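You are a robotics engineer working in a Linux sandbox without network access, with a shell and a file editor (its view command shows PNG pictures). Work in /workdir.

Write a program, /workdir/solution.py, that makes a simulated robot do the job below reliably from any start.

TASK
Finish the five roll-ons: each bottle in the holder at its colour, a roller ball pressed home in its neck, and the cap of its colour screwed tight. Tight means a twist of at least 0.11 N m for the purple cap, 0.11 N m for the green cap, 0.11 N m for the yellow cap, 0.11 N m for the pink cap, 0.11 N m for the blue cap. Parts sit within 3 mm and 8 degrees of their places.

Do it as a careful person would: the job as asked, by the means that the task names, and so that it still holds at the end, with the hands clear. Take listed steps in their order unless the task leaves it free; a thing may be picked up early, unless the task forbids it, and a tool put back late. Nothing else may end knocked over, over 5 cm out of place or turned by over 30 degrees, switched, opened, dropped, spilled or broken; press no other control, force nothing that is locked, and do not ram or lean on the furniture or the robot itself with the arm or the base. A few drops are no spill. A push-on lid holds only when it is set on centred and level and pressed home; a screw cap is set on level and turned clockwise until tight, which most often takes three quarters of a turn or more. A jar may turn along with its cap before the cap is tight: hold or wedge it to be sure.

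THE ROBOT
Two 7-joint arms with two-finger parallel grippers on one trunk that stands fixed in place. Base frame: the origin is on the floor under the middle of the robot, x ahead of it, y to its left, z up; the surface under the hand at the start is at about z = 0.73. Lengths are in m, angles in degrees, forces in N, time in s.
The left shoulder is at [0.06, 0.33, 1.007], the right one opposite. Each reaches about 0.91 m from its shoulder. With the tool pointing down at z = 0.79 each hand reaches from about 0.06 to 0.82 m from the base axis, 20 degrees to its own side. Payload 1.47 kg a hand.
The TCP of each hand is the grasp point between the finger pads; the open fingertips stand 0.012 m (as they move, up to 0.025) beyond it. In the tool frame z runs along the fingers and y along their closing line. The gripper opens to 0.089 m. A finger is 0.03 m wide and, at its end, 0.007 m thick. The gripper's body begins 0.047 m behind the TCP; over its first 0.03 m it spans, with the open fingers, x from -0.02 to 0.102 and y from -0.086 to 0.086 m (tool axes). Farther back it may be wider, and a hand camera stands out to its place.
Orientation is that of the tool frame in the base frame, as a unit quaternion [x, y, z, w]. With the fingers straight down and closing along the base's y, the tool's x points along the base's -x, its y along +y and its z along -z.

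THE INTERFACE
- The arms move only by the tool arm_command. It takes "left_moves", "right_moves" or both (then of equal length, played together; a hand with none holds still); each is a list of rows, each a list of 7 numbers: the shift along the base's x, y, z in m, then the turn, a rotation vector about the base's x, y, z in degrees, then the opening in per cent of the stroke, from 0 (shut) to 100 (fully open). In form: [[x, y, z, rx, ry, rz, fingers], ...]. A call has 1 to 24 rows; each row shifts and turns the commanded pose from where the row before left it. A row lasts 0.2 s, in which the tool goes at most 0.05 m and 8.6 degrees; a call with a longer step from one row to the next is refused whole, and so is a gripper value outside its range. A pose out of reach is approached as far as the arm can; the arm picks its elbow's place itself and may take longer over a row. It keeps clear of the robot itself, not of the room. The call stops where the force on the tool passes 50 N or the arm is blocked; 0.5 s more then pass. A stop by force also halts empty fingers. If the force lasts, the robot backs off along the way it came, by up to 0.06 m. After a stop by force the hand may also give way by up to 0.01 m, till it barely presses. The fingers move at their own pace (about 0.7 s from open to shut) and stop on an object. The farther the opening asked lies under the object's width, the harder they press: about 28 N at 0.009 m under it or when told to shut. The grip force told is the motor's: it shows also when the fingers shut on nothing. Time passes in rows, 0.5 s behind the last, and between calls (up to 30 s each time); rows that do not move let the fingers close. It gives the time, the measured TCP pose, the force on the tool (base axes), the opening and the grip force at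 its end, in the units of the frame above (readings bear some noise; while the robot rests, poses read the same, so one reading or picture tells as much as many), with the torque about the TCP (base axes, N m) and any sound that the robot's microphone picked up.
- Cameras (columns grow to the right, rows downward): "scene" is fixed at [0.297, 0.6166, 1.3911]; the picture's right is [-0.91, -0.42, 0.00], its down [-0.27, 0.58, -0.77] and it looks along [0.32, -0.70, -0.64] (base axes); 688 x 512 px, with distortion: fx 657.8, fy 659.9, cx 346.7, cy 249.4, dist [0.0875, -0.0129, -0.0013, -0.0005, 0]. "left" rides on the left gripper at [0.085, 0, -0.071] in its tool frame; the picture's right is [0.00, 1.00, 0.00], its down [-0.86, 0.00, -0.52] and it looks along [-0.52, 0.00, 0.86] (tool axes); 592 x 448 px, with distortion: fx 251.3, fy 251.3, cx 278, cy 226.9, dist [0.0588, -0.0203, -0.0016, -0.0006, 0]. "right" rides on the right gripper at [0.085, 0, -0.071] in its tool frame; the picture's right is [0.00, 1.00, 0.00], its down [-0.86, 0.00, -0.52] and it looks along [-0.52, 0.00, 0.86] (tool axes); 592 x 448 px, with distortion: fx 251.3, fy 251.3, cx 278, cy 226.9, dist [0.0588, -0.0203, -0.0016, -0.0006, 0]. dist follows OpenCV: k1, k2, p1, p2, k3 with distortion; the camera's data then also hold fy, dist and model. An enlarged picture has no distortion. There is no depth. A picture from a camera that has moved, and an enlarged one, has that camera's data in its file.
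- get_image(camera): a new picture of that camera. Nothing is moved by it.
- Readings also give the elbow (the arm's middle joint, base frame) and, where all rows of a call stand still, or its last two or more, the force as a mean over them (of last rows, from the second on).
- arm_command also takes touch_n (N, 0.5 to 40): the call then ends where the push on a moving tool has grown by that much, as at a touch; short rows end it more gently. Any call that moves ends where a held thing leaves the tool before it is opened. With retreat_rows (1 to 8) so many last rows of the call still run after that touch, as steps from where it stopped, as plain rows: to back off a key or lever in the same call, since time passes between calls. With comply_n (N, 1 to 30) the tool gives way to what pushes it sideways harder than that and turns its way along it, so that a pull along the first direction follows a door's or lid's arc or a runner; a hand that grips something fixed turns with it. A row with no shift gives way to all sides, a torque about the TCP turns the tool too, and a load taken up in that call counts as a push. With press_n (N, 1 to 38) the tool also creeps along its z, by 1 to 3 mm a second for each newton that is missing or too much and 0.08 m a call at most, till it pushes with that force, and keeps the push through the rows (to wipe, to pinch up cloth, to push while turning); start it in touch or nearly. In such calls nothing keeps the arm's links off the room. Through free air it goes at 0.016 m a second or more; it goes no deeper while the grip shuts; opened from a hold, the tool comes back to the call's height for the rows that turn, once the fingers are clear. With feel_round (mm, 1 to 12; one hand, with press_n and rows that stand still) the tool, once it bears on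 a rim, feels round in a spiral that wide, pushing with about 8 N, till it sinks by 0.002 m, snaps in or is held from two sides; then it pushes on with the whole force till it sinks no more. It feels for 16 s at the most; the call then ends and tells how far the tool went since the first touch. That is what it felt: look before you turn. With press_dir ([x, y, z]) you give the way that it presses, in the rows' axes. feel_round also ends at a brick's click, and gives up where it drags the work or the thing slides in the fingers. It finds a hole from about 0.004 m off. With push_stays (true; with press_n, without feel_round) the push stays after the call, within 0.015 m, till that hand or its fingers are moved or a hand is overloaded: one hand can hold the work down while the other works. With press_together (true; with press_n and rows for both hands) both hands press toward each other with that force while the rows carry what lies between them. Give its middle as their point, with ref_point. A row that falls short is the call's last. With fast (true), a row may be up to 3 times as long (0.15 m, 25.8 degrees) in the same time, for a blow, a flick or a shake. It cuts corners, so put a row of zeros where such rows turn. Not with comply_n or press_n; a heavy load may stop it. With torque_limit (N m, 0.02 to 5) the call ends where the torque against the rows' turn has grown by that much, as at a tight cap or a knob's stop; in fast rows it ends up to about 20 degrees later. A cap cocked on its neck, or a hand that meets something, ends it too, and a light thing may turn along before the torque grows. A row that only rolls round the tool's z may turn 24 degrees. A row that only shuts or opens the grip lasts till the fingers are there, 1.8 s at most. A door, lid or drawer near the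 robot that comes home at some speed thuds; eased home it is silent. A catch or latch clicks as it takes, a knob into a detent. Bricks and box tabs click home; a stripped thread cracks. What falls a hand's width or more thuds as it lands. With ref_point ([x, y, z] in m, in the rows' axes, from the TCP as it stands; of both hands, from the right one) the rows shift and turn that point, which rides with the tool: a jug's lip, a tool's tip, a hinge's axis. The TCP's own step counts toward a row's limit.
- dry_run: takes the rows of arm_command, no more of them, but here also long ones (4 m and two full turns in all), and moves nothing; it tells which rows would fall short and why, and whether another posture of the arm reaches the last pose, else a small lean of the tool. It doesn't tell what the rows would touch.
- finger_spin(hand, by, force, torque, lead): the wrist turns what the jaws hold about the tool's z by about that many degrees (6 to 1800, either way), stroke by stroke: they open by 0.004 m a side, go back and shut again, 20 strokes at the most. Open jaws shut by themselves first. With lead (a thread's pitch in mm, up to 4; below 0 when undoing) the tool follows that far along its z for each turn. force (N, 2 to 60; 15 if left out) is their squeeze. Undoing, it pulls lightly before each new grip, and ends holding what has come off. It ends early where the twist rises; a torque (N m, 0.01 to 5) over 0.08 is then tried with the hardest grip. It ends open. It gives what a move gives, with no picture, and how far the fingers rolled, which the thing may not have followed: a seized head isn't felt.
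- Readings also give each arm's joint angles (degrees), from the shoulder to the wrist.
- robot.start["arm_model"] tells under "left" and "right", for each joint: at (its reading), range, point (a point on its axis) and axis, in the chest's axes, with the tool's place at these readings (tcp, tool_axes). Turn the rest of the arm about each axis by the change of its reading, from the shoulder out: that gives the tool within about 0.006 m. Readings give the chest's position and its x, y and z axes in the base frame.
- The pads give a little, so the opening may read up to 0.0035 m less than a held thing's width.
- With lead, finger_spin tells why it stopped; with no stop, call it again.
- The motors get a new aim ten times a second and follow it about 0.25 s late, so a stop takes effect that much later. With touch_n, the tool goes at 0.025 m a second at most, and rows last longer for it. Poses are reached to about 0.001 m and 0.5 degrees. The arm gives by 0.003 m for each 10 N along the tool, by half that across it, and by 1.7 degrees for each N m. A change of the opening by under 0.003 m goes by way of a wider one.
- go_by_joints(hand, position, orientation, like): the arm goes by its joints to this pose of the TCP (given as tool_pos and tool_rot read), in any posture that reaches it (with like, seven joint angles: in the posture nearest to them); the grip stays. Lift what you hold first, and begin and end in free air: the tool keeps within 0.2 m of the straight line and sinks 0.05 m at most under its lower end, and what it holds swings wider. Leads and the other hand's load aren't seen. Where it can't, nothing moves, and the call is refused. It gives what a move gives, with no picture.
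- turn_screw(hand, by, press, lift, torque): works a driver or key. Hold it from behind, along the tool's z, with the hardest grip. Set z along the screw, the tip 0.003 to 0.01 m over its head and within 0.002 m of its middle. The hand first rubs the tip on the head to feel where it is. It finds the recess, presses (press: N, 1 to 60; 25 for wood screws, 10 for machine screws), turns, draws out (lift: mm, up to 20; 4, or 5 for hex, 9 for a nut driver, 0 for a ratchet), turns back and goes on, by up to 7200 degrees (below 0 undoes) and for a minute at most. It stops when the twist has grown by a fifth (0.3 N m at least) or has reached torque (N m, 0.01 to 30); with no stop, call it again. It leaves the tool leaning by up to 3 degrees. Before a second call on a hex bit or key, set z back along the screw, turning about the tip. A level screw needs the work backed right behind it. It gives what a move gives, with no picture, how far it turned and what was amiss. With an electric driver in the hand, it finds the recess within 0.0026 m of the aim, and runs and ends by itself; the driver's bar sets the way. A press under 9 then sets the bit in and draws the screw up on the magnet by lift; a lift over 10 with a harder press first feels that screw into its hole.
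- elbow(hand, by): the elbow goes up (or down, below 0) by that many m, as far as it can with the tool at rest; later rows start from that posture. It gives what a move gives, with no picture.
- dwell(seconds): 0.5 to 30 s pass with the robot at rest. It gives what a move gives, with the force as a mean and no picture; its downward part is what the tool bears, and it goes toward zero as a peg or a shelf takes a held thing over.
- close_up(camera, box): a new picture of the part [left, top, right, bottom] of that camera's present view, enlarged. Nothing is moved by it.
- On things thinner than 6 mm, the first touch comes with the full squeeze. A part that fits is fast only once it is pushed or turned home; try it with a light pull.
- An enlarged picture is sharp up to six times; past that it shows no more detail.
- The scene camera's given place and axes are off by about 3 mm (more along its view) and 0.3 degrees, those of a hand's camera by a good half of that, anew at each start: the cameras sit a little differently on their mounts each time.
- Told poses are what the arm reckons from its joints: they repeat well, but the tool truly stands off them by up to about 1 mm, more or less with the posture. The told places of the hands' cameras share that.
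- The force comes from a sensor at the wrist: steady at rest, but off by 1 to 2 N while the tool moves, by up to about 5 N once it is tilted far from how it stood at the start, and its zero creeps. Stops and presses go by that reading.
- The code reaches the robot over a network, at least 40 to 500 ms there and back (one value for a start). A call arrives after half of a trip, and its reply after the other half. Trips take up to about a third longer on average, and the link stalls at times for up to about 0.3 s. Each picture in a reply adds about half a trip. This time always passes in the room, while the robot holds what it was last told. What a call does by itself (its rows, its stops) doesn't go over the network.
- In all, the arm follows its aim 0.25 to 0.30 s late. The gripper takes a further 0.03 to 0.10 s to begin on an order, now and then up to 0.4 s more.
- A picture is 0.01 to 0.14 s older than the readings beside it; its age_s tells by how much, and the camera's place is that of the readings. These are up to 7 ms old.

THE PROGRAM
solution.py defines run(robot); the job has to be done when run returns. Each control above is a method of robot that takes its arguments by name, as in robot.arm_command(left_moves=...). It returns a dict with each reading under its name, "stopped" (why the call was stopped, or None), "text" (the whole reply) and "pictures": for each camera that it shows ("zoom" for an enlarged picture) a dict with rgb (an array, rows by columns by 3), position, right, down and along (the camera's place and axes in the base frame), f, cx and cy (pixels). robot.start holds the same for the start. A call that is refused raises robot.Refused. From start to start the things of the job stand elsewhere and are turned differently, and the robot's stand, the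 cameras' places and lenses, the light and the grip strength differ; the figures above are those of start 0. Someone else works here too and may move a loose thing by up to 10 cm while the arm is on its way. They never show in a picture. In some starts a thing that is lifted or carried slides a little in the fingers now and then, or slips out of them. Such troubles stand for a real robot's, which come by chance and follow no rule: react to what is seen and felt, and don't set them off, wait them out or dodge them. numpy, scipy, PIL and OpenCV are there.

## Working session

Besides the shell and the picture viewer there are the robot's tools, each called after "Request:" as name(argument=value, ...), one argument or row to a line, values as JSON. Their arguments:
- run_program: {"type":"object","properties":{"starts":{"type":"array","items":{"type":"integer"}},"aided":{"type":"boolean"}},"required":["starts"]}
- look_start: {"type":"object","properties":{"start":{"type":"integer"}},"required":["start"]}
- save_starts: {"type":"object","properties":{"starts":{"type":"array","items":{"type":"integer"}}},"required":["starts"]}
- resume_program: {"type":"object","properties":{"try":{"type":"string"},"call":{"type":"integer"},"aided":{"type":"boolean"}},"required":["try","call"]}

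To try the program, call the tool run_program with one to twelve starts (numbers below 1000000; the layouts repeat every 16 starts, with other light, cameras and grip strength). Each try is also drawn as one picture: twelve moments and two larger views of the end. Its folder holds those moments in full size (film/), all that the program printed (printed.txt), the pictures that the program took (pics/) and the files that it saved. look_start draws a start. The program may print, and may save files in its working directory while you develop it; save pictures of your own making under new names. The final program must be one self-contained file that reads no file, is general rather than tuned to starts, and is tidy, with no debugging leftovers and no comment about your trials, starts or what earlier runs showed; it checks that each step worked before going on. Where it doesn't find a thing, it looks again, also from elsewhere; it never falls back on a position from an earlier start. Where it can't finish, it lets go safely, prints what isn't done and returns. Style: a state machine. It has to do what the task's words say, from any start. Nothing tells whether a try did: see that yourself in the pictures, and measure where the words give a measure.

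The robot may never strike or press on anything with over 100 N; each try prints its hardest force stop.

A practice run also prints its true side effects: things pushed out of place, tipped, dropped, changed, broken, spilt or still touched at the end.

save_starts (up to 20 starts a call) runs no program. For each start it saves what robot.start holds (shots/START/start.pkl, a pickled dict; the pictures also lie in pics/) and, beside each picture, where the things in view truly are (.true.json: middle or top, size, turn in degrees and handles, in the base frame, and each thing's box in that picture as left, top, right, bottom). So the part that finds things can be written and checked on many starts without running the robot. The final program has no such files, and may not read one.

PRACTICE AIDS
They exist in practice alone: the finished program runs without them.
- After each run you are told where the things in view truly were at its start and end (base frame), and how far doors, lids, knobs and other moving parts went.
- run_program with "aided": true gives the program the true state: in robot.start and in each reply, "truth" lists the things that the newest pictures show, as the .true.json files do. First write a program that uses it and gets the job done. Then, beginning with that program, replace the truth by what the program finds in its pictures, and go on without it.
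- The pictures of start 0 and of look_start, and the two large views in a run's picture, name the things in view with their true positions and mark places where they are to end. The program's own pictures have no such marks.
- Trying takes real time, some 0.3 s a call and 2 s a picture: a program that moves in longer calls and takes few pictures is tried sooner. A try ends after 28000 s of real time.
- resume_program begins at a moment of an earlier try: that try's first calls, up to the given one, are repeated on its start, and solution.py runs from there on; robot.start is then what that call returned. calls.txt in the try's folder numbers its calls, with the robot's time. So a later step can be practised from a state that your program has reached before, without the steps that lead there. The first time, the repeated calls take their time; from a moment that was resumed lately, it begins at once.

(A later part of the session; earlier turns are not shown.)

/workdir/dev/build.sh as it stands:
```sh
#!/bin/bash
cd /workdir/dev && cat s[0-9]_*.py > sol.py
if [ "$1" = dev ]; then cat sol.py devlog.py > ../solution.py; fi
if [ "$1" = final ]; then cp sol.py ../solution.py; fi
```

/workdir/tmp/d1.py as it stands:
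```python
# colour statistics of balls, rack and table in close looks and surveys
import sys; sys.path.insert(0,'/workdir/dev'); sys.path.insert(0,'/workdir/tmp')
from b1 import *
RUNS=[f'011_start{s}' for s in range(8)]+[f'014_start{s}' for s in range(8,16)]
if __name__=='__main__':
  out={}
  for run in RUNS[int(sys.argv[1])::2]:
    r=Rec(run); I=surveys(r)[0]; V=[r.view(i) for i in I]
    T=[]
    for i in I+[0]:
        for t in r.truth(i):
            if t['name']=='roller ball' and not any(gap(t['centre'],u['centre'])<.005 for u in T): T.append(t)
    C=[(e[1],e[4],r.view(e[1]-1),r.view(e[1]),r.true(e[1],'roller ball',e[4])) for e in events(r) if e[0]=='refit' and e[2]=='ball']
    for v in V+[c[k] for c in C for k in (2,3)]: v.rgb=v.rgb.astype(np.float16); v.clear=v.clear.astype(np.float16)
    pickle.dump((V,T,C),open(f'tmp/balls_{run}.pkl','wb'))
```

```bash
cd /workdir && cat dev/s7*.py dev/s8*.py
```

```text
# ---------------------------------------------------------------------------- the arms

class Arm:
    """One arm with its gripper and its camera. Moves start from the measured pose."""

    def __init__(self, robot, hand):
        self.robot, self.hand = robot, hand
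        self.lens = robot.start["pictures"][hand]
        self.camera_at, self.calibrated = CAMERA_AT, False
        self.table_rgb = None
        self.opening = STROKE
        self.held = None  # the part in the fingers, in the tool frame
        self.read(robot.start)

    def read(self, reply):
        def reading(name):
            return reply[f"{self.hand}_{name}"]

        p = np.array(reading("tool_pos"), float)
        self.R = Rotation.from_quat(reading("tool_rot")).as_matrix()
        wound = heading(p - SHOULDER[self.hand]) + SIDE[self.hand] * reading("joint angles")[6]
        yaw = wound + wrap(heading(self.R[:, 1]) + 90 - wound)
        along = self.R[:, 2] @ turn("z", yaw)
        self.pose = Pose(p, yaw, heading((-along[2], along[0])))
        self.width, self.swivel = reading("grip_width"), reading("joint angles")[2]
        self.stopped, self.text = reply["stopped"], reply["text"]
        return self.stopped

    @property
    def load(self):
        """The held part, if there is one, in the base frame."""
        return [self.held.at(self.R @ self.held.p + self.pose.p, self.R @ self.held.R)] if self.held else []

    @property
    def wound_up(self):
        """Whether the shoulder has swung over into its mirrored posture, near its joints' limits."""
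        return abs(self.swivel) > 90

    def holds(self, kind):
        return -0.0045 < self.width - WIDTH[kind] < 0.0035

    def row(self, shift=(0, 0, 0), spin=(0, 0, 0)):
        return [*map(float, shift), *map(float, spin), float(100 * self.opening / STROKE)]

    def rows(self, poses, step, turn_step=8.2):
        rows, last, R = [], self.pose, self.R
        for end in poses:
            for pose in last.steps(end, step, turn_step):
                spin = np.degrees(Rotation.from_matrix(pose.R @ R.T).as_rotvec())
                spin *= min(1, 1.04 * turn_step / max(np.linalg.norm(spin), 1e-9))
                rows.append(self.row(pose.p - last.p, spin))
                last, R = pose, Rotation.from_rotvec(spin, degrees=True).as_matrix() @ R
        return rows

    def play(self, rows, **options):
        """Runs the rows; gives the reason if they were stopped."""
        for first in range(0, len(rows), 24):
            moves = {f"{self.hand}_moves": rows[first:first + 24]}
            if self.read(self.robot.arm_command(**moves, **options)):
                break
        return self.stopped

    def move(self, *poses, step=0.045):
        """Moves through free air, and ends at rest."""
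        rows = self.rows(poses, step)
        for _ in range(3):
            if self.play(rows + [self.row()] * 2):
                raise Trouble(f"the {self.hand} arm was stopped on its way: {self.stopped}")
            if self.pose.near(poses[-1], 0.002, 1.5):
                return
            self.raise_elbow()
            rows = self.rows(poses[-1:], step)
        raise OutOfReach(f"the {self.hand} arm does not get to its place")

    def raise_elbow(self):
        """Keeps the elbow up; left alone, it drifts outward till a joint is at its limit."""
        if not -20 < self.swivel < 35:
            self.read(self.robot.elbow(hand=self.hand, by=0.1))

    def creep(self, *poses, touch, step=0.005):
        """Goes through the poses till the push grows by that force; tells whether it did."""
        step = max(step, np.linalg.norm(poses[-1].p - self.pose.p) / (24 - len(poses)))
        if self.play(self.rows(poses, step), touch_n=touch):
            return True
        if np.linalg.norm(self.pose.p - poses[-1].p) > 0.004 and "out of reach" in self.text:
            raise OutOfReach(f"the {self.hand} arm does not get down to its place")
        return False

    def grip(self, opening):
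        self.opening = opening
        self.play([self.row()] * 2)

    def spin(self, by, **options):
        """Turns what is between the fingers; gives how far they rolled."""
        self.read(self.robot.finger_spin(hand=self.hand, by=by, **options))
        rolled = re.search(r"fingers rolled: *(-?[\d.]+)", self.text)
        return abs(float(rolled.group(1))) if rolled else 0.0

    def view(self, picture, masked=True):
        R = np.array([picture[name] for name in ("right", "down", "along")]).T @ CAMERA_AXES
        view = View(picture, self.pose.p + R @ self.camera_at, self.table_rgb)
        if masked:
            pieces = finger_pieces(self.width) + BODY_PIECES[:1]
            view.hide([piece @ R.T + self.pose.p for piece in pieces], view.focal[0] * 0.015)
        return view

    def look(self):
        return self.view(self.robot.get_image(camera=self.hand)["pictures"][self.hand])

    def zoom(self, point, radius, masked=True):
        """An enlarged picture that shows that far around the point."""
        seen = CAMERA_AXES @ ((point - self.pose.p) @ self.R - self.camera_at)
        size = np.array(self.lens["rgb"].shape[1::-1])
        half = np.clip(self.lens["f"] * radius / max(seen[2], 0.05), 38, size[1] / 2 - 2) * size / size[1]
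        middle = self.lens["f"] * seen[:2] / max(seen[2], 0.05) + (self.lens["cx"], self.lens["cy"])
        middle = np.clip(middle, half, size - half)
        corners = [int(value) for value in (*(middle - half), *(middle + half))]
        return self.view(self.robot.close_up(camera=self.hand, box=corners)["pictures"]["zoom"], masked)

    def examine(self, point, radius):
        """A wide and an enlarged picture, taken at rest."""
        self.read(self.robot.dwell(seconds=0.5))
        return [self.look(), self.zoom(point, radius)]

    def calibrate(self):
        """Finds the camera's true place on the hand, from the open fingers seen against the table."""
        self.grip(STROKE)
        self.table_rgb = table_colour([self.look()])
        view = self.zoom(self.pose.p, 0.047, masked=False)
        error, score = camera_error(view, self.pose.p, view.axes.T @ CAMERA_AXES)
        if score > 0.65:
            self.camera_at, self.calibrated = CAMERA_AT + error, True

    def refit_held(self, views):
        """Finds how the part sits in the fingers now, as it may have slid up or down."""
        (part,), closing = self.load, self.R[:, 1]
        if part.kind == "ball":  # too little of it shows between the fingers
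            return
        freedoms = [slide(UP, 0.004), slide(np.cross(closing, UP), 0.0002), slide(closing, 0.0002)]
        part = best_fit(fit(part.at(part.p - UP * sag), views, freedoms, (0.005, 0.003, 0.002)) for sag in (0, 0.006))
        part = fit(part, views, freedoms, (0.0015, 0.001), sharp=True)
        if part.score > GOOD_MATCH[part.kind]:
            self.held = part.at((part.p - self.pose.p) @ self.R, self.held.R)


# ---------------------------------------------------------------------------- the job

SURVEY = ((0.46, 0.34, 10), (0.68, 0.34, 22), (0.68, 0.11, 22), (0.46, 0.11, 10))  # x, y to its side, tilt
ELSEWHERE = ((0, 0), (-0.05, 0.06), (-0.03, -0.07))  # shifts for looking again
PUSH = {"bottle": 6, "ball": 20, "cap": 5}  # the force that tells that a part has gone in
# Heights over a part's home: where it meets the rim if it is off its line, and where it bears if it has gone in.
CATCHES_AT = {"bottle": 0.020, "ball": 0.009, "cap": 0.015}
BEARS_BETWEEN = {"bottle": (-0.006, 0.006), "ball": (-0.005, 0.0065), "cap": (0.0, 0.0095)}
NUDGE = {"bottle": 0.0025, "ball": 0.0018, "cap": 0.0012}  # the step of feeling for the way in
NUDGES = ((0, 0), (-1, 0), (1, 0), (0, 1), (0, -1), (-1.2, 1.2), (1.2, -1.2), (-1.2, -1.2), (1.2, 1.2))
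PROUD = 0.0025  # a part that stands higher than this is not home
PRESS_FORCE = 30
TWIST, THREAD_PITCH = 0.2, 2.5
PARK_JOINTS = [0, -22, 0, 136, 0, 66, 0]
PATIENCE = 16  # setbacks with one roll-on before it is given up


class Job:
    """The state machine. Each state is a method that does one step and returns the next state."""

    def __init__(self, robot):
        self.robot = robot
        self.arms = {hand: Arm(robot, hand) for hand in HANDS}
        self.arm = self.arms["right"]  # the one at work; the other is parked
        self.scene = Scene()
        self.plan = None
        self.goal = None  # the pose that the arm last set out for
        self.colour = None  # of the roll-on being worked on
        self.top = None  # its top part, as last seen
        self.unchecked = []  # colours whose stacks are to be looked at
        self.inspected = False
        self.setbacks = Counter()
        self.surveys = 0
        self.stale = 0  # surveys in a row that were made for a change in the surroundings

    def run(self):
        state = self.survey
        while state:
            try:
                state = state()
            except (Trouble, self.robot.Refused) as trouble:
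                print(f"{state.__name__}: {trouble}")
                if isinstance(trouble, OutOfReach):
                    self.scene.barred.append((self.arm.hand, self.goal))
                self.setbacks[self.colour] += 1
                hopeless = self.setbacks[None] > PATIENCE or self.setbacks.total() > 4 * PATIENCE
                state = None if state == self.finish else self.finish if hopeless else self.recover
        self.report()

    def report(self):
        scene, finished = self.scene, 0
        for colour in COLOURS:
            faults = [f"no {kind}" for kind in KINDS[scene.filled[colour]:]]
            faults += [f"the {kind} is loose" for kind in KINDS[1:scene.filled[colour]]
                       if (kind, colour) not in scene.fast]
            if faults:
                print(f"Not done: the {colour} roll-on ({', '.join(faults)}).")
            finished += not faults
        print(f"{finished} of {len(COLOURS)} roll-ons are finished.")

    # ---- moving about

    def raised(self, pose):
        """The pose, lifted to travelling height if it is lower."""
        held = self.arm.held
        cruising = pose.cruising(WIDTH[held.kind] if held else self.arm.opening, held)
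        return max(pose, cruising, key=lambda option: option.p[2])

    def rise(self):
        above = self.raised(self.arm.pose)
        if above.p[2] > self.arm.pose.p[2] + 0.002:
            self.arm.move(above, step=0.02)

    def travel(self, goal):
        """Goes over the parts to the pose, drawing back from tall things where it must."""
        arm, self.goal = self.arm, goal
        self.rise()
        arm.raise_elbow()
        goal, paths = self.raised(goal.unwound(arm.hand)), []
        for back in (0, 0.06, 0.12, 0.2):
            shift = np.array([-back, 0, back / 3])
            stops = [arm.pose, *([arm.pose.shifted(shift), goal.shifted(shift)] if back else []), goal]
            path = [self.raised(pose) for start, end in itertools.pairwise(stops)
                    for pose in start.steps(end, 0.035)]
            paths.append((min(self.scene.overhead.clearance(pose, 0.05) for pose in path) - back / 50, path))
            if paths[-1][0] > 0.005:
                break
        arm.move(*max(paths, key=lambda option: option[0])[1])
        arm.raise_elbow()

    def park(self):
        """Takes the hand aside; an arm that is wound up is brought into its plain posture there."""
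        arm, place = self.arm, Pose(PARK[self.arm.hand], 0, 0)
        with suppress(OutOfReach):
            self.travel(place)
        if arm.wound_up or not arm.pose.near(place, 0.05, 30):
            with suppress(self.robot.Refused):
                arm.read(self.robot.go_by_joints(hand=arm.hand, position=place.p.tolist(), orientation=[1, 0, 0, 0],
                                                 like=PARK_JOINTS))

    def use(self, hand):
        if hand != self.arm.hand or self.arm.wound_up:
            self.park()
            self.arm = self.arms[hand]

    def let_go(self):
        arm = self.arm
        arm.grip(round(WIDTH[arm.held.kind] + RELEASE_SPARE, 4))
        arm.held = None

    def mind_load(self):
        if not self.arm.holds(self.arm.held.kind):
            raise Trouble(f"the {self.arm.held} is no longer in the fingers")

    def take_hold(self, part):
        """Shuts the fingers on the part between them and lifts it."""
        arm, opening = self.arm, max(self.arm.opening, WIDTH[part.kind] + RELEASE_SPARE)
        arm.grip(0)
        if not arm.holds(part.kind):
            arm.grip(opening)
            raise Trouble(f"the fingers did not shut on the {part}")
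        arm.held = arm.pose.take(part)
        arm.held.p[1] -= arm.held.middle[1]
        arm.held.sunk = 0.0
        self.rise()
        self.mind_load()

    def straddle(self):
        """Brings the open fingers down around the top part of the stack."""
        arm, kind = self.arm, self.top.kind
        grip = pinching(self.top.world((0, 0, GRIP_AT[kind])), arm.pose.yaw, 0, WIDTH[kind])
        arm.opening = 0.04
        arm.move(self.raised(grip))
        if arm.creep(grip, touch=5):
            raise Trouble(f"the fingers touched something on their way to the {self.top}")

    def review(self, *colours):
        self.unchecked += [colour for colour in colours if colour not in self.unchecked]

    # ---- states

    def survey(self):
        """Looks over the whole table with both hands."""
        shift = ELSEWHERE[self.surveys % len(ELSEWHERE)]
        self.surveys += 1
        views = []
        for hand in sorted(HANDS, key=lambda hand: (hand == self.arm.hand) == (self.surveys == 1)):
            self.use(hand)
            arm, own = self.arm, []
            for x, y, tilt in SURVEY:
                self.travel(Pose(np.array([x + shift[0], (y + shift[1]) * SIDE[hand], 1.0]), 0, tilt))
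                if not arm.calibrated:
                    arm.calibrate()
                if arm.opening:
                    arm.grip(0)
                own.append(arm.look())
            arm.table_rgb = table_colour(own)
            for view in own:
                view.table_rgb = arm.table_rgb
            views += own
        self.scene.survey(views)
        return self.choose

    def choose(self):
        """Picks the next step: all the bottles first, then the balls, then the caps."""
        scene = self.scene
        alive = [colour for colour in COLOURS if self.setbacks[colour] < PATIENCE]
        self.unchecked = [colour for colour in self.unchecked if colour in alive]
        if self.unchecked:
            self.colour = self.unchecked[0]
            return self.check
        level = min((scene.filled[colour] for colour in alive), default=len(KINDS))
        if level == len(KINDS):
            return self.finish if self.inspected else self.inspect
        colours = [colour for colour in alive if scene.filled[colour] == level]
        parts = [part for part in scene.loose if part.kind == KINDS[level] and part.colour in (None, *colours)]
        self.colour = colours[0]
        if not parts:
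            self.setbacks[self.colour] += 1
            self.review(*colours)
            scene.doubts.clear()
            raise Trouble(f"no {KINDS[level]} for the {self.colour} roll-on is to be seen")
        plans = scene.plans(parts, colours)
        if not plans:
            neighbours = [other for other in scene.loose
                          if any(gap(other.middle, part.middle) < 0.07 for part in parts)]
            plans = [plan for part in neighbours if part.upright for plan in scene.relay_plans(part)]
            self.setbacks[self.colour] += 1
        if not plans:
            scene.barred.clear()
            scene.doubts += parts
            raise Trouble(f"there is no way to take the {parts[0]}")
        self.plan = min(plans, key=lambda plan: plan.cost + 0.5 * (plan.hand != self.arm.hand))
        self.colour = self.plan.colour or self.plan.part.colour or self.colour
        return self.approach

    def approach(self):
        """Goes over the part and looks at it closely."""
        scene, plan = self.scene, self.plan
        self.use(plan.hand)
        arm = self.arm
        arm.opening = plan.opening
        self.travel(plan.grip)
        views = arm.examine(plan.part.middle, LENGTH[plan.part.kind] / 2 + 0.02)
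        part = scene.refit(plan.part, views)
        if part.score < CLOSE_MATCH[part.kind] or (part.kind == "ball" and not shiny_top(part, views[1])):
            scene.doubts.append(plan.part)
            raise Trouble(f"the {part} is not where it was")
        scene.loose[scene.loose.index(plan.part)] = part
        if self.stale < 2 and scene.changed(views[0], part.middle):
            self.stale += 1
            return self.survey
        self.stale = 0

        grip = following(plan.grip, plan.part, part)
        if grip is None or scene.room(part).clearance(grip, WIDTH[part.kind], plan.opening) < 0:
            self.setbacks[self.colour] += 0.5
            return self.choose
        plan.part, plan.grip = part, grip.unwound(arm.hand)
        return self.grasp

    def grasp(self):
        """Comes down around the part, shuts the fingers and lifts it."""
        arm, plan = self.arm, self.plan
        arm.move(self.raised(plan.grip))
        if arm.creep(plan.grip, touch=5):
            self.scene.barred.append((arm.hand, plan.grip))
            raise Trouble(f"the fingers touched something on their way to the {plan.part}")
        self.scene.loose.remove(plan.part)
        self.take_hold(plan.part)
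        return self.carry

    def carry(self):
        self.travel(self.plan.release)
        self.mind_load()
        return self.align if self.plan.colour else self.set_down

    def align(self):
        """Brings the part just over its seat, looking at both till they are in line."""
        arm, scene, colour = self.arm, self.scene, self.colour
        kind = arm.held.kind
        for _ in range(5):
            seat = scene.seat(kind, colour)
            rim = seat.p + UP * (RIM[kind] - HOME[kind])
            views = arm.examine((rim + arm.load[0].middle) / 2, np.linalg.norm(rim - arm.load[0].middle) / 2 + 0.02)
            self.mind_load()
            arm.refit_held(views)
            scene.refit_holder(views, arm.load)
            seat = scene.seat(kind, colour)
            if kind != "bottle":
                seat.p[:2] = scene.refit_seated(KINDS[KINDS.index(kind) - 1], colour, views, arm.load).p[:2]
            yaw = arm.pose.yaw + (wrap(seat.yaw - arm.pose.yaw, 90) if kind == "bottle" else 0)
            self.plan.release = placing(arm.held, seat.p, yaw, self.plan.release.tilt)
            ready = self.plan.release.shifted(UP * (RIM[kind] - HOME[kind] + 0.02))
            in_line = gap(ready.p, arm.pose.p) < 0.002 and ready.near(arm.pose, 0.02, 6)
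            if in_line:
                return self.seat
            arm.move(Pose(np.r_[ready.p[:2], max(ready.p[2], arm.pose.p[2])], ready.yaw, ready.tilt), ready, step=0.02)
        raise Trouble(f"the {arm.held} does not come in line with its seat")

    def seat(self):
        """Lowers the part till it bears, feels around if that is on a rim, and lets it go once it is in."""
        arm, colour, kind = self.arm, self.colour, self.arm.held.kind
        self.review(colour)
        for nudge in NUDGES:
            home = self.plan.release.shifted(turn("z", arm.pose.yaw)[:, :2] @ nudge * NUDGE[kind])
            above = home.shifted(UP * (CATCHES_AT[kind] + 0.005))
            arm.move(above.shifted(UP * max(arm.pose.p[2] - above.p[2], 0)))
            if not arm.creep(above, touch=5):
                arm.creep(above.shifted(-UP * 0.003), home.shifted(-UP * (0.007 + PUSH[kind] / 1000)),
                          touch=PUSH[kind], step=0.001)
            self.mind_load()
            height, snapped = arm.pose.p[2] - home.p[2], kind == "ball" and "snap" in arm.text
            if height < BEARS_BETWEEN[kind][0]:
                break
            if snapped or height < BEARS_BETWEEN[kind][1]:
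                self.let_go()
                self.scene.filled[colour] += 1
                if snapped:
                    self.scene.fast.add((kind, colour))
                self.rise()
                return self.choose
        raise Trouble(f"the {arm.held} does not go in")

    def set_down(self):
        """Sets the held part on a bare spot of the table, upright if it was taken for that."""
        arm = self.arm
        place = np.r_[self.plan.release.hold(arm.held).middle[:2], TABLE]
        views = arm.examine(arm.load[0].middle, LENGTH[arm.held.kind] / 2 + 0.015)
        self.mind_load()
        if not bare(views[0].without(arm.load), place, 0.015):
            self.scene.block(place)
            raise Trouble(f"the spot for the {arm.held} is taken")
        arm.refit_held(views)
        down = placing(arm.held, place, arm.pose.yaw, arm.pose.tilt)
        arm.move(self.raised(down))
        if not arm.creep(down.shifted(UP * 0.008), touch=5):
            arm.creep(down.shifted(-UP * 0.008), touch=3, step=0.0007)
        self.mind_load()
        part = arm.load[0]
        self.let_go()
        self.scene.loose.append(resting(part.kind, part.colour, part.middle, TABLE, part.yaw,
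                                        LYING_PITCH[part.kind] if part.lying else 0 if part.upright else 180))
        self.rise()
        return self.choose

    def check(self):
        """Looks at a stack and sees what its top part still needs."""
        scene, colour = self.scene, self.colour
        kind = KINDS[max(scene.filled[colour] - 1, 0)]
        hand, pose = scene.over(colour, self.arm)
        self.use(hand)
        self.arm.opening = 0.04
        self.travel(pose)
        views = self.arm.examine(scene.seat(kind, colour).middle, LENGTH[kind] / 2 + 0.02)
        scene.refit_holder(views)
        count, expected = scene.count(colour, views), scene.filled[colour]
        if count != expected:
            scene.restack(colour, count)
            raise Trouble(f"the {colour} stack has {count} parts, not {expected}")
        if count:
            self.top = scene.refit_seated(kind, colour, views, rise=0.005)
            proud = self.top.p[2] - scene.seat(kind, colour).p[2] > PROUD
            if kind != "bottle" and (kind, colour) not in scene.fast:
                return self.press if kind == "ball" else self.screw
            if kind != "ball" and proud:
                self.setbacks[colour] += 1
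                return self.press if kind == "bottle" else self.retake
        self.unchecked.remove(colour)
        return self.choose

    def press(self):
        """Pushes the top part home with the shut fingertips, and feels whether it got there."""
        arm, scene, kind = self.arm, self.scene, self.top.kind
        top = np.r_[self.top.p[:2], scene.seat(kind, self.colour).p[2] + LENGTH[kind]]
        home = pinching(top, arm.pose.yaw, 0, 0)
        arm.grip(0)
        arm.move(self.raised(home))
        arm.creep(home.shifted(UP * 0.01), touch=5)
        arm.creep(home.shifted(-UP * 0.035), touch=PRESS_FORCE, step=0.001)
        height = arm.pose.p[2] - home.p[2]
        self.rise()
        if abs(height) > PROUD:
            self.setbacks[self.colour] += 1
            return self.retake if height > 0 else self.choose
        if kind == "ball":
            scene.fast.add((kind, self.colour))
        return self.choose

    def screw(self):
        """Turns the cap till the twist has risen well above what is asked."""
        self.straddle()
        for _ in range(2):
            self.arm.spin(1080, force=15, torque=TWIST, lead=THREAD_PITCH)
            if self.arm.stopped:
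                break
        tight = "rose to the torque" in (self.arm.stopped or "")
        self.rise()
        if not tight:
            self.setbacks[self.colour] += 1
            return self.retake
        self.scene.fast.add(("cap", self.colour))
        return self.check

    def retake(self):
        """Takes off a top part that will not go home, so as to set it on afresh."""
        arm, scene, top = self.arm, self.scene, self.top
        self.straddle()
        if top.kind == "cap":
            scene.fast.discard(("cap", self.colour))
            start = arm.pose.p
            arm.spin(-1080, force=30, lead=-THREAD_PITCH)
            top = top.at(top.p + arm.pose.p - start)
        self.plan = Plan(0, arm.hand, top, arm.pose, arm.opening, arm.pose, self.colour)
        self.take_hold(top)
        scene.restack(self.colour, KINDS.index(top.kind))
        return self.align

    def inspect(self):
        """Has every roll-on looked at once more."""
        self.inspected = True
        self.review(*COLOURS)
        return self.choose

    def empty_hand(self):
        """Sets a held part down on a free spot. One that was lost may have fallen into its seat."""
        arm = self.arm
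        if arm.held and not arm.holds(arm.held.kind):
            self.let_go()
            self.review(self.colour)
        if arm.held:
            room = self.scene.room()
            poses = [placing(arm.held, spot, yaw, arm.pose.tilt)
                     for spot in room.free_spots() for yaw in ANY_YAW]
            release = self.scene.easiest(room, arm.hand, poses, arm.held.kind, RELEASE_SPARE)[1]
            self.plan.release = release or self.plan.grip
            self.travel(self.plan.release)
            self.set_down()

    def recover(self):
        self.empty_hand()
        self.rise()
        return self.survey

    def finish(self):
        """Lets go of what is held, if need be right below, and takes the hands clear."""
        arm = self.arm
        try:
            self.empty_hand()
        except Trouble:
            if arm.held:
                arm.creep(Pose(np.r_[arm.pose.p[:2], TABLE], arm.pose.yaw, arm.pose.tilt), touch=4)
                self.let_go()
        self.park()


def run(robot):
    Job(robot).run()
```

```bash
cd /workdir && cat dev/devlog.py dev/t_chaos.py dev/tape.py dev/cases.py dev/ed.py; cat tmp/a9.py tmp/g5.py tmp/g6.py tmp/p4.py tmp/two.sh; ls tries 2>/dev/null | head -100; ls
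```

```text
# ======================================================================= development only
import pickle, time, traceback, builtins
np.set_printoptions(precision=4, suppress=True, linewidth=200)
_D = dict(truth=None, t=0.0, n=0, log=None)


def LOG(*a):
    print(f"[{_D['n']:4d} {_D['t']:6.1f}]", *a, file=_D['log'], flush=True)


class Tape:
    def __init__(s, robot):
        s.r, s.start, s.Refused = robot, robot.start, robot.Refused
        s.f = open('tape.pkl', 'wb')
        s.dump('start', {}, robot.start)

    def dump(s, name, kw, o):
        d = dict(o)
        if d.get('pictures'):
            d['pictures'] = {k: {**v, 'rgb': cv2.imencode('.png', np.asarray(v['rgb']))[1]} for k, v in d['pictures'].items()}
        pickle.dump((name, kw, d), s.f); s.f.flush()
        if o.get('truth'): _D['truth'] = o['truth']
        _D['t'] = o.get('t', _D['t'])

    def __getattr__(s, name):
        def call(**kw):
            o = getattr(s.r, name)(**kw)
            _D['n'] += 1
            s.dump(name, kw, o)
            extra = [l for l in o['text'].split('\n') if l.startswith(('heard', 'fingers', 'strokes'))]
            if name in ('elbow', 'go_by_joints'): LOG('    ', name, o[kw['hand'] + '_joint angles'])
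            if o.get('stopped') or extra or 'touch_n' in kw:
                h = kw.get('hand') or ('left' if 'left_moves' in kw else 'right')
                LOG('   ', name, kw.get('touch_n', ''), (o.get('stopped') or '')[:90], extra, o.get(h + '_tool_pos'), o.get(h + '_force'), o.get(h + '_grip_width'))
            return o
        return call


def VS(th):
    s = f"{th} {th.middle} yaw {th.yaw:.0f} tilt {np.degrees(np.arccos(np.clip(th.axis[2], -1, 1))):.1f} score {th.score:.2f}" if th.kind != 'holder' else f"holder {th.p} yaw {th.yaw:.1f} score {th.score:.2f}"
    if _D['truth']:
        name = 'bottle holder' if th.kind == 'holder' else str(th)
        c = th.middle + (UP * 0.016 if th.kind == 'holder' else 0)
        T = [t for t in _D['truth'] if t['name'] == name]
        if T:
            t = min(T, key=lambda t: np.linalg.norm(np.array(t['centre']) - c))
            s += f" | err {np.round((c - t['centre']) * 1000, 1)} true yaw {t['yaw']:.0f} tilt {t['tilt']}"
    return s


def _wrap(cls, name, after):
    f = getattr(cls, name)
    def g(self, *a, **k):
        r = f(self, *a, **k)
        after(self, r, *a)
        return r
    g.__name__ = name
    setattr(cls, name, g)


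def _state(name):
    f = getattr(Job, name)
    def g(self):
        if name != 'choose': LOG(name.upper(), self.colour, self.arm.hand)
        try:
            r = f(self)
        except Exception as e:
            LOG('  !!', type(e).__name__, e)
            raise
        if name == 'choose' and r == self.approach:
            p = self.plan
            LOG(f"PLAN {p.part} {p.hand} cost {p.cost:.1f} grip {p.grip.p} {p.grip.yaw:.0f}/{p.grip.tilt:.0f} open {p.opening} -> {p.colour} {p.release.p} {p.release.yaw:.0f}/{p.release.tilt:.0f}")
        return r
    g.__name__ = name
    setattr(Job, name, g)


for _n in 'survey choose approach grasp carry align seat set_down check press screw retake inspect recover finish'.split():
    _state(_n)
_wrap(Scene, 'survey', lambda s, r, *a: [LOG('    ', VS(t)) for t in [s.holder] + s.loose])
_wrap(Scene, 'refit', lambda s, r, *a: LOG('    refit', VS(r)))
_wrap(Scene, 'refit_holder', lambda s, r, *a: LOG('    ', VS(s.holder)))
_wrap(Scene, 'refit_seated', lambda s, r, *a: LOG('    seated', VS(r), 'off', np.round((r.p - s.seat(a[0], a[1]).p) * 1000, 1)))
_wrap(Arm, 'refit_held', lambda s, r, *a: LOG('    held', VS(s.load[0]), 'in hand', np.round(s.held.middle * 1000, 1), 'w', s.width))
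_wrap(Scene, 'count', lambda s, r, c, v: LOG('    count', r, [round(float(likeness(s.seat(k, c), s.unblocked(s.seat(k, c), v))), 2) for k in KINDS]))
_wrap(Arm, 'calibrate', lambda s, r: LOG('    camera', s.hand, s.calibrated, np.round((s.camera_at - CAMERA_AT) * 1000, 1)))
_let_go = Job.let_go
def _lg(self):
    LOG('    let go', np.round((self.arm.pose.p - self.plan.release.p) * 1000, 1), 'w', self.arm.width)
    _let_go(self)
Job.let_go = _lg


def run(robot):
    _D['log'] = open('dev.txt', 'w')
    t0 = time.process_time()
    try:
        Job(Tape(robot)).run()
    except Exception:
        traceback.print_exc(); LOG(traceback.format_exc())
    LOG('END cpu', round(time.process_time() - t0))


_RNG = {}
_carry = Job.carry
def _chaos(self):
    rng = _RNG.setdefault('r', np.random.default_rng(int(abs(self.robot.start['left_tool_pos'][0]) * 1e4 + abs(self.robot.start['right_tool_pos'][1]) * 1e7)))
    arm = self.arm
    if rng.random() < CHAOS and _RNG.get('n', 0) < 5:
        _RNG['n'] = _RNG.get('n', 0) + 1
        goal = self.raised(self.plan.release.unwound(arm.hand)); share = rng.choice([0.0, rng.random(), rng.random(), 0.85, 1.0])
        self.travel(arm.pose.toward(goal, share))
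        LOG('CHAOS drop', arm.held, round(share, 2), arm.pose.p)
        arm.opening = WIDTH[arm.held.kind] + 0.008
        d = (goal.p - arm.pose.p); d = d / max(np.linalg.norm(d), 0.03) * 0.012
        arm.play([arm.row(d)] * 2); arm.grip(0)
        self.mind_load()
    return _carry(self)
_chaos.__name__ = 'carry'
Job.carry = _chaos
CHAOS = 0.25
import pickle,sys,numpy as np,cv2,glob,re
sys.path.insert(0,'/workdir'); sys.path.insert(0,'/workdir/dev')
from sol import *
from data import bgr,classes,draw,showmap,mont
np.set_printoptions(precision=4,suppress=True,linewidth=200)
def tape(run):
    L=[]
    with open(f'/workdir/runs/{run}/tape.pkl','rb') as f:
        while True:
            try: L.append(pickle.load(f))
            except (EOFError,pickle.UnpicklingError): break
    return L
def dec(o):
    o=dict(o)
    if o.get('pictures'): o['pictures']={k:{**v,'rgb':cv2.imdecode(v['rgb'],1)} for k,v in o['pictures'].items()}
    return o
class Rec:
    """Offline access to a tape: arms as they were at any call."""
    Refused=ValueError
    def __init__(s,run):
        s.L=tape(run); s.start=dec(s.L[0][2]); s.arms={h:Arm(s,h) for h in HANDS}; s.run=run
        s.log=open(f'/workdir/runs/{run}/dev.txt').read().split('\n')
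        for h in HANDS:
            pics=[i for i,(n,k,o) in enumerate(s.L) if n=='get_image' and k['camera']==h][:5]
            zoom=[i for i,(n,k,o) in enumerate(s.L) if n=='close_up' and k['camera']==h][0]
            a=s.arms[h]; a.table_rgb=table_colour([s.view(i) for i in pics[1:]])
            v=s.view(zoom,False); e,sc=camera_error(v,a.pose.p,v.axes.T@CAMERA_AXES); a.camera_at=CAMERA_AT+e
    def arm(s,i,h=None):
        h=h or s.L[i][1]['camera']; a=s.arms[h]
        while h+'_tool_pos' not in s.L[i][2]: i-=1
        a.read(s.L[i][2]); return a
    def view(s,i,masked=True):
        n,k,o=s.L[i]; a=s.arm(i); return a.view(dec(o)['pictures']['zoom' if n=='close_up' else a.hand],masked)
    def truth(s,i):
        while not s.L[i][2].get('truth'): i-=1
        return s.L[i][2]['truth']
    def true(s,i,name,near=None):
        T=[t for t in s.truth(i) if t['name']==name]
        return T[0] if near is None else min(T,key=lambda t:np.linalg.norm(np.array(t['centre'])-near))
    def calls(s,a,b):
        for i in range(a,b+1):
            n,k,o=s.L[i]; h=k.get('hand') or k.get('camera') or ('left' if 'left_moves' in k else 'right')
            rows=np.array(k.get(h+'_moves',[[0]*7]))
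            print(i,n,h[0],len(rows),rows.sum(0)[:6].round(3),round(rows[-1][6]),{a:b for a,b in k.items() if 'moves' not in a and a not in('hand','camera')},o.get(h+'_tool_pos',''),o.get(h+'_joint angles',''),o.get(h+'_grip_width',''),(o.get('stopped') or '')[:70],[l[:260] for l in o['text'].split('\n') if not l.startswith(('t:','left_','right_','chest','stopped')) and l] if n in('arm_command','dry_run','finger_spin') else '')
def events(r):
    """(type, call, kind, colour, logged middle, yaw, tilt)"""
    out=[]
    for l in r.log:
        m=re.match(r'\[ *(\d+) +[\d.]+\] +(refit|held|seated) (\w+) (\w+) \[([^\]]*)\] yaw (\S+) tilt (\S+)',l)
        if m: out.append((m[2],int(m[1]),m[4],None if m[4]=='ball' else m[3],np.array(m[5].split(),float),float(m[6]),float(m[7])))
    return out
def grasps(r):
    """for each pick: approach call, grip call, held calls"""
    E=events(r); out=[]
    for k,e in enumerate(E):
        if e[0]=='refit':
            H=[]
            for f in E[k+1:]:
                if f[0]=='refit': break
                if f[0]=='held': H.append(f[1])
            if H:
                h=r.L[e[1]][1]['camera']
                g=[i for i in range(e[1],H[0]) if r.L[i][0]=='arm_command' and h+'_moves' in r.L[i][1] and r.L[i][1][h+'_moves'][0][6]==0][0]
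                out.append((e,h,g,H))
    return out
if __name__=='__main__':
    Rec(sys.argv[1]).calls(int(sys.argv[2]),int(sys.argv[3]))
"""Close looks from tapes, with the true state."""
from tape import *
def cases(run):
    r=Rec(run); state=None; out=[]
    for l in r.log:
        m=re.match(r'\[ *(\d+) +[\d.]+\] ([A-Z_]+) (\w+) (\w+)$',l)
        if m: state=(m[2],m[3])
        m=re.match(r'\[ *(\d+) +[\d.]+\] +holder \[([^\]]*)\] yaw (\S+)',l)
        if m and state[0] in('ALIGN','CHECK'): out.append((int(m[1]),*state))
    return r,out
def true_scene(r,i,yaw=None):
    """Scene from the truth; also the true held part"""
    T=r.truth(i); sc=Scene(); h=[t for t in r.L[0][2]['truth'] if t['name']=='bottle holder'][0]
    h=([t for t in T if t['name']=='bottle holder'] or [h])[0]
    sc.holder=standing('holder',list(COLOURS),h['centre'],TABLE,h['yaw'] if yaw is None else yaw)
    a=r.arm(i); held=[]; seen={}
    for j in range(i+1):
        for t in r.L[j][2].get('truth') or []:
            if t['name'].split()[-1] in('bottle','cap'): seen[t['name']]=t
    balls=[t for t in T if t['name']=='roller ball']
    for t in list(seen.values())+balls:
        c,k=t['name'].split(); c=None if k=='ball' else c; p=np.array(t['centre'])
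        th=standing(k,c,p,p[2]-LENGTH[k]/2,t['yaw'])
        if np.linalg.norm(p-a.pose.p)<0.04 and a.holds(k): held.append(th); continue
        for col in COLOURS:
            if gap(p,pocket(sc.holder,col))<0.004 and abs(p[2]-sc.seat(k,col).middle[2])<0.008:
                sc.filled[col]=max(sc.filled[col],KINDS.index(k)+1); break
        else: sc.loose.append(th)
    return sc,held
def edit(p,*pairs):
    p='/workdir/dev/'+p; s=open(p).read()
    for a,b in pairs:
        if isinstance(a,tuple):
            i=s.index(a[0]); j=s.index(a[1],i) if a[1] else len(s); s=s[:i]+b+s[j:]
        else:
            assert s.count(a)==1,(p,a,s.count(a)); s=s.replace(a,b)
    open(p,'w').write(s)
import sys,time; sys.path.insert(0,'/workdir/dev')
from cases import *
out={}
for run in sys.argv[1:]:
    r,C=cases(run); y0=float(re.search(r'holder .*? yaw (\S+)',' '.join(r.log[:30]))[1])
    for i,st,col in C:
        if st!='CHECK' and i%3: continue
        sc,held=true_scene(r,i,y0); V=[r.view(i-1),r.view(i)]
        sc.refit_holder(V,held)
        out.setdefault((st,sc.filled[col]),[]).append([round(float(likeness(sc.seat(k,col),sc.unblocked(sc.seat(k,col),V,held))),2) for k in KINDS])
for k in sorted(out): print(k,len(out[k]),'min',np.min(out[k],0),'max',np.max(out[k],0))
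import sys,time; sys.path.insert(0,'/workdir/dev'); sys.path.insert(0,'/workdir/tmp')
from b1 import *
def resurvey(run,call,filled):
    r=Rec(run); I=[I for I in surveys(r) if I[0]<call][-1]; V=[r.view(i) for i in I]
    sc=Scene(); sc.survey([r.view(i) for i in surveys(r)[0]]); sc.filled=dict(zip(COLOURS,filled)); sc.survey(V); return sc,V
if __name__=='__main__':
    sc,V=resurvey('017_start19',634,[3,3,2,3,3]); pickle.dump((sc.holder,sc.rack,sc.loose,sc.strangers,sc.filled),open('tmp/hard_19.pkl','wb'))
    print([(str(p),p.middle,p.yaw,p.score) for p in sc.loose])
    a=showmap(np.maximum(sc.strangers,heights(sc.fixtures+sc.seated()+sc.loose))); b=showmap(sc.strangers)
    ims=[draw(v,sc.loose) for v in V if v.shows(sc.loose[0].middle)][:3]
    sc,V=resurvey('017_start18',403,[2,2,2,2,1]); pickle.dump((sc.holder,sc.rack,sc.loose,sc.strangers,sc.filled),open('tmp/hard_18.pkl','wb'))
    print([(str(p),p.middle,p.yaw,p.score) for p in sc.loose])
    c=showmap(np.maximum(sc.strangers,heights(sc.fixtures+sc.seated()+sc.loose)))
    top=np.hstack([a,b,c]); bot=np.hstack(ims); bot=np.pad(bot,((0,0),(0,top.shape[1]-bot.shape[1]),(0,0)))
    cv2.imwrite('tmp/a.png',np.vstack([top,bot]))
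import sys,time; sys.path.insert(0,'/workdir/dev'); sys.path.insert(0,'/workdir/tmp')
from b1 import *
r=Rec('017_start19'); I=[I for I in surveys(r) if I[0]<634][-1]; V=[r.view(i) for i in I]
W=[v for v in V if v.shows(np.array([.82,-.05,.78]))]
im=np.vstack([np.hstack([bgr(v) for v in W]),np.hstack([classes(v) for v in W])])
cv2.imwrite('tmp/a.png',cv2.resize(im,None,fx=1800/im.shape[1],fy=1800/im.shape[1],interpolation=cv2.INTER_AREA))
sc=Scene(); sc.holder,sc.rack,sc.loose,sc.strangers,sc.filled=pickle.load(open('tmp/hard_19.pkl','rb'))
part=sc.loose[0]; room=sc.room(part)
for e,g in moving_grips(part): print(e,g.p,round(g.yaw),g.tilt,[round(strain(h,g),1) for h in HANDS],round(room.clearance(g,.026,.041),4),round(room.clearance(g,.026,.034),4))
for p in sc.righting_plans(part,room): print(p.hand,p.cost,p.grip.yaw,p.grip.tilt,p.release and p.release.p)
import sys,time,pickle; sys.path.insert(0,'/workdir/dev')
from data import *
def scene(s):
    sc=Scene(); sc.holder,sc.rack,sc.loose,sc.strangers=pickle.load(open(f'/workdir/tmp/scene_{s}.pkl','rb')); sc.overhead=Room(sc.strangers); return sc
def step(sc,hand):
    level=min(sc.filled.values()); colours=[c for c in COLOURS if sc.filled[c]==level]
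    parts=[p for p in sc.loose if p.kind==KINDS[level]]
    plans=sc.plans(parts,colours)
    if not plans:
        nb=[o for o in sc.loose if any(gap(o.middle,p.middle)<0.07 for p in parts)]
        plans=[pl for p in nb if p.upright for pl in sc.relay_plans(p)]
    if not plans: return None,'STUCK '+str([(str(p),p.middle.round(3),round(p.yaw),p.axis[2].round()) for p in parts])
    pl=min(plans,key=lambda p:p.cost+0.5*(p.hand!=hand))
    h=pl.grip.take(pl.part); h.sunk=0
    s=f"{pl.part.kind[:3]}{pl.hand[0].upper()}{pl.cost:.0f}/t{pl.grip.tilt:.0f}"+('' if pl.opening>WIDTH[pl.part.kind]+.01 else 'n')+('a' if pl.part.upright and abs(gap(pinching(pl.grip.p,0,0,0).p,pl.grip.p)+h.world((0,0,GRIP_AT[h.kind]))[0])>.003 else '')+('' if pl.colour else f'>{pl.release.p[:2].round(2)}y{pl.release.yaw:.0f}t{pl.release.tilt:.0f}')
    sc.loose.remove(pl.part)
    if pl.colour: sc.filled[pl.colour]+=1
    else:
        p=pl.release.hold(h); sc.loose.append(resting(p.kind,p.colour,p.middle,TABLE,p.yaw,LYING_PITCH[p.kind] if p.lying else 0 if p.upright else 180))
    return pl,s
if __name__=='__main__':
  for s in map(int,sys.argv[1:]):
    sc=scene(s); out=[]; t0=time.time(); hand='left'
    for k in range(24):
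        if min(sc.filled.values())==3: break
        pl,txt=step(sc,hand); out.append(txt)
        if not pl: break
        hand=pl.hand
    print(s,f'{time.time()-t0:.0f}s',' '.join(out),flush=True)
#!/bin/bash
python3 $1 0 > tmp/o1.txt 2>&1 & python3 $1 1 > tmp/o2.txt 2>&1; wait; cat tmp/o1.txt tmp/o2.txt
base.py
dev
mont.py
pics
runs
shots
solution.py
start0
tmp
```

```bash
cd /workdir && dev/build.sh final && ls runs | tr '\n' ' ' && cat dev/data.py tmp/b1.py tmp/p3.py && df -h /workdir | tail -1
```

```text
002_start10 003_start0 004_start0 005_start0 006_start0 007_start0 008_start0 008_start1 008_start10 008_start11 008_start4 008_start6 009_start0 009_start2 009_start6 010_start2 011_start0 011_start1 011_start2 011_start3 011_start4 011_start5 011_start6 011_start7 012_start0 013_start0 014_start10 014_start11 014_start12 014_start13 014_start14 014_start15 014_start8 014_start9 015_start12 015_start13 015_start3 015_start7 016_start16 016_start17 016_start23 016_start24 016_start26 016_start27 016_start30 016_start31 017_start18 017_start19 017_start20 017_start21 017_start22 017_start25 import pickle,sys,numpy as np,cv2
sys.path.insert(0,'/workdir'); sys.path.insert(0,'/workdir/dev')
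from sol import *
from mont import mont
def mkview(e,ref=None,shift=0):
    p,R=e['pose']; v=View(e['pic'],p+R@CAMERA_AT,ref)
    v.hide([q@R.T+p for q in finger_pieces(e['w'])+BODY_PIECES[:1]],0.002*v.focal[0]/0.1)
    v.tag=e['tag']; v.hand=e['hand']; v.e=e
    return v
def load(run):
    L=pickle.load(open(f'/workdir/runs/{run}/log.pkl','rb')); V=[mkview(e) for e in L]
    for h in HANDS:
        ref=table_colour([v for v in V if v.hand==h and v.tag=='survey'])
        for v in V:
            if v.hand==h: v.table_rgb=ref
        f=[v for v in V if v.hand==h and v.tag=='fingers'][0]; f.clear[:]=1; p=f.e['pose'][0]; R=f.axes.T@CAMERA_AXES; f.origin=p+R@CAMERA_AT
        c,_=camera_error(f,p,R)
        for v in V:
            if v.hand==h: v.origin=v.e['pose'][0]+v.axes.T@CAMERA_AXES@(CAMERA_AT+c)
    return V
def bgr(v): return np.clip(v.rgb[:,:,::-1]*(130/v.table_rgb.mean()),0,255).astype('u1').copy()
BG={'purple':(200,0,130),'green':(0,170,0),'yellow':(0,220,230),'pink':(200,150,255),'blue':(255,80,0),'glass':(0,0,255),'white':(255,255,255),'table':(70,70,70),'brown':(0,80,130)}
def classes(v):
    im=np.zeros(v.rgb.shape,'f4')
    for k in ('table','brown','white','glass')+COLOURS:
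        m=v.map(k)[...,None]; im=im*(1-m)+m*np.array(BG[k])
    im[v.clear<.5]=im[v.clear<.5]*0.4+(60,40,0)
    return im.astype('u1')
def draw(v,things,im=None,reach=0.002,sharp=True):
    im=bgr(v) if im is None else im
    for th in things:
        for name,pts,nor,step,lines in trace(th,v,reach):
            off,sure=find_edges(v,name,lines,sharp)
            for l,n,s,o,u in zip(lines,nor,step,off,sure):
                cv2.circle(im,tuple((l[10]*8).round().astype(int)),5,(0,255,0),-1,cv2.LINE_AA,3)
                if u>.3: cv2.circle(im,tuple(((l[10]+n*s*o)*8).round().astype(int)),5,(0,0,255),-1,cv2.LINE_AA,3)
    return im
def showmap(Hh):
    im=cv2.applyColorMap((np.sqrt(np.clip((Hh-TABLE)/0.28,0,1))*255).astype('u1'),cv2.COLORMAP_TURBO)[::-1,::-1]
    return np.ascontiguousarray(im)
import sys,time; sys.path.insert(0,'/workdir/dev')
from cases import *
def surveys(r):
    S=[int(l[1:5]) for l in r.log if ' SURVEY ' in l]; out=[]
    for s in S:
        I=[]
        for i in range(s+1,len(r.L)):
            n,k,o=r.L[i]
            if n=='get_image' and r.arm(i).width<0.01: I.append(i)
            if len(I)==8: out.append(I); break
    return out
if __name__=='__main__':
  for run in sys.argv[1:]:
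    r=Rec(run); y0=float(re.search(r'holder .*? yaw (\S+)',' '.join(r.log[:30]))[1])
    for n,I in enumerate(surveys(r)[::2]):
        sc,_=true_scene(r,I[-1],y0); H=sc.holder; T=list(sc.loose); V=[r.view(i) for i in I]
        sc.holder=H.at(H.p+(0.05,0.06,0)) if n else None; t0=time.time()
        sc.survey(V)
        print(run,I[0],list(sc.filled.values()),((sc.holder.p-H.p)*1e3).round(1),round(sc.holder.yaw-y0,1),round(sc.holder.score,2),len(sc.loose),15-sum(sc.filled.values()),'minscore',round(min(p.score for p in sc.loose),2),round(time.time()-t0,1))
# first surveys of the 16 layouts -> scenes; also checks close refits of bottles
import sys,time; sys.path.insert(0,'/workdir/dev'); sys.path.insert(0,'/workdir/tmp')
from d1 import *
for run in RUNS[int(sys.argv[1])::2]:
    r=Rec(run); I=surveys(r)[0]; V=[r.view(i) for i in I]; sc=Scene(); t0=time.time(); sc.survey(V); dt=time.time()-t0
    bad=[]
    for p in sc.loose:
        T=[t for i in I+[0] for t in r.truth(i) if t['name']==str(p)]; t=min(T,key=lambda t:gap(t['centre'],p.middle))
        if gap(t['centre'],p.middle)>.004 or abs(np.degrees(np.arccos(p.axis[2].clip(-1,1)))-t['tilt'])>10: bad.append((str(p),p.middle.round(3),p.axis[2].round(1),round(float(p.score),2)))
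    for e in events(r):
        if e[0]=='refit' and e[2]=='bottle':
            i=e[1]; t=r.true(i,e[3]+' bottle')
            if gap(t['centre'],e[4])>.02: continue
            p=settle('bottle',e[3],e[4][:2],[r.view(i-1),r.view(i)],sc.fixtures)
            if abs(np.degrees(np.arccos(p.axis[2].clip(-1,1)))-t['tilt'])>10: bad.append(('close',i))
    print(run,len(sc.loose),round(dt),bad,flush=True)
    pickle.dump((sc.holder,sc.rack,sc.loose,sc.strangers),open(f'tmp/scene_{run[9:]}.pkl','wb'))
/dev/vda        252G  6.9G   75G   9% /
```

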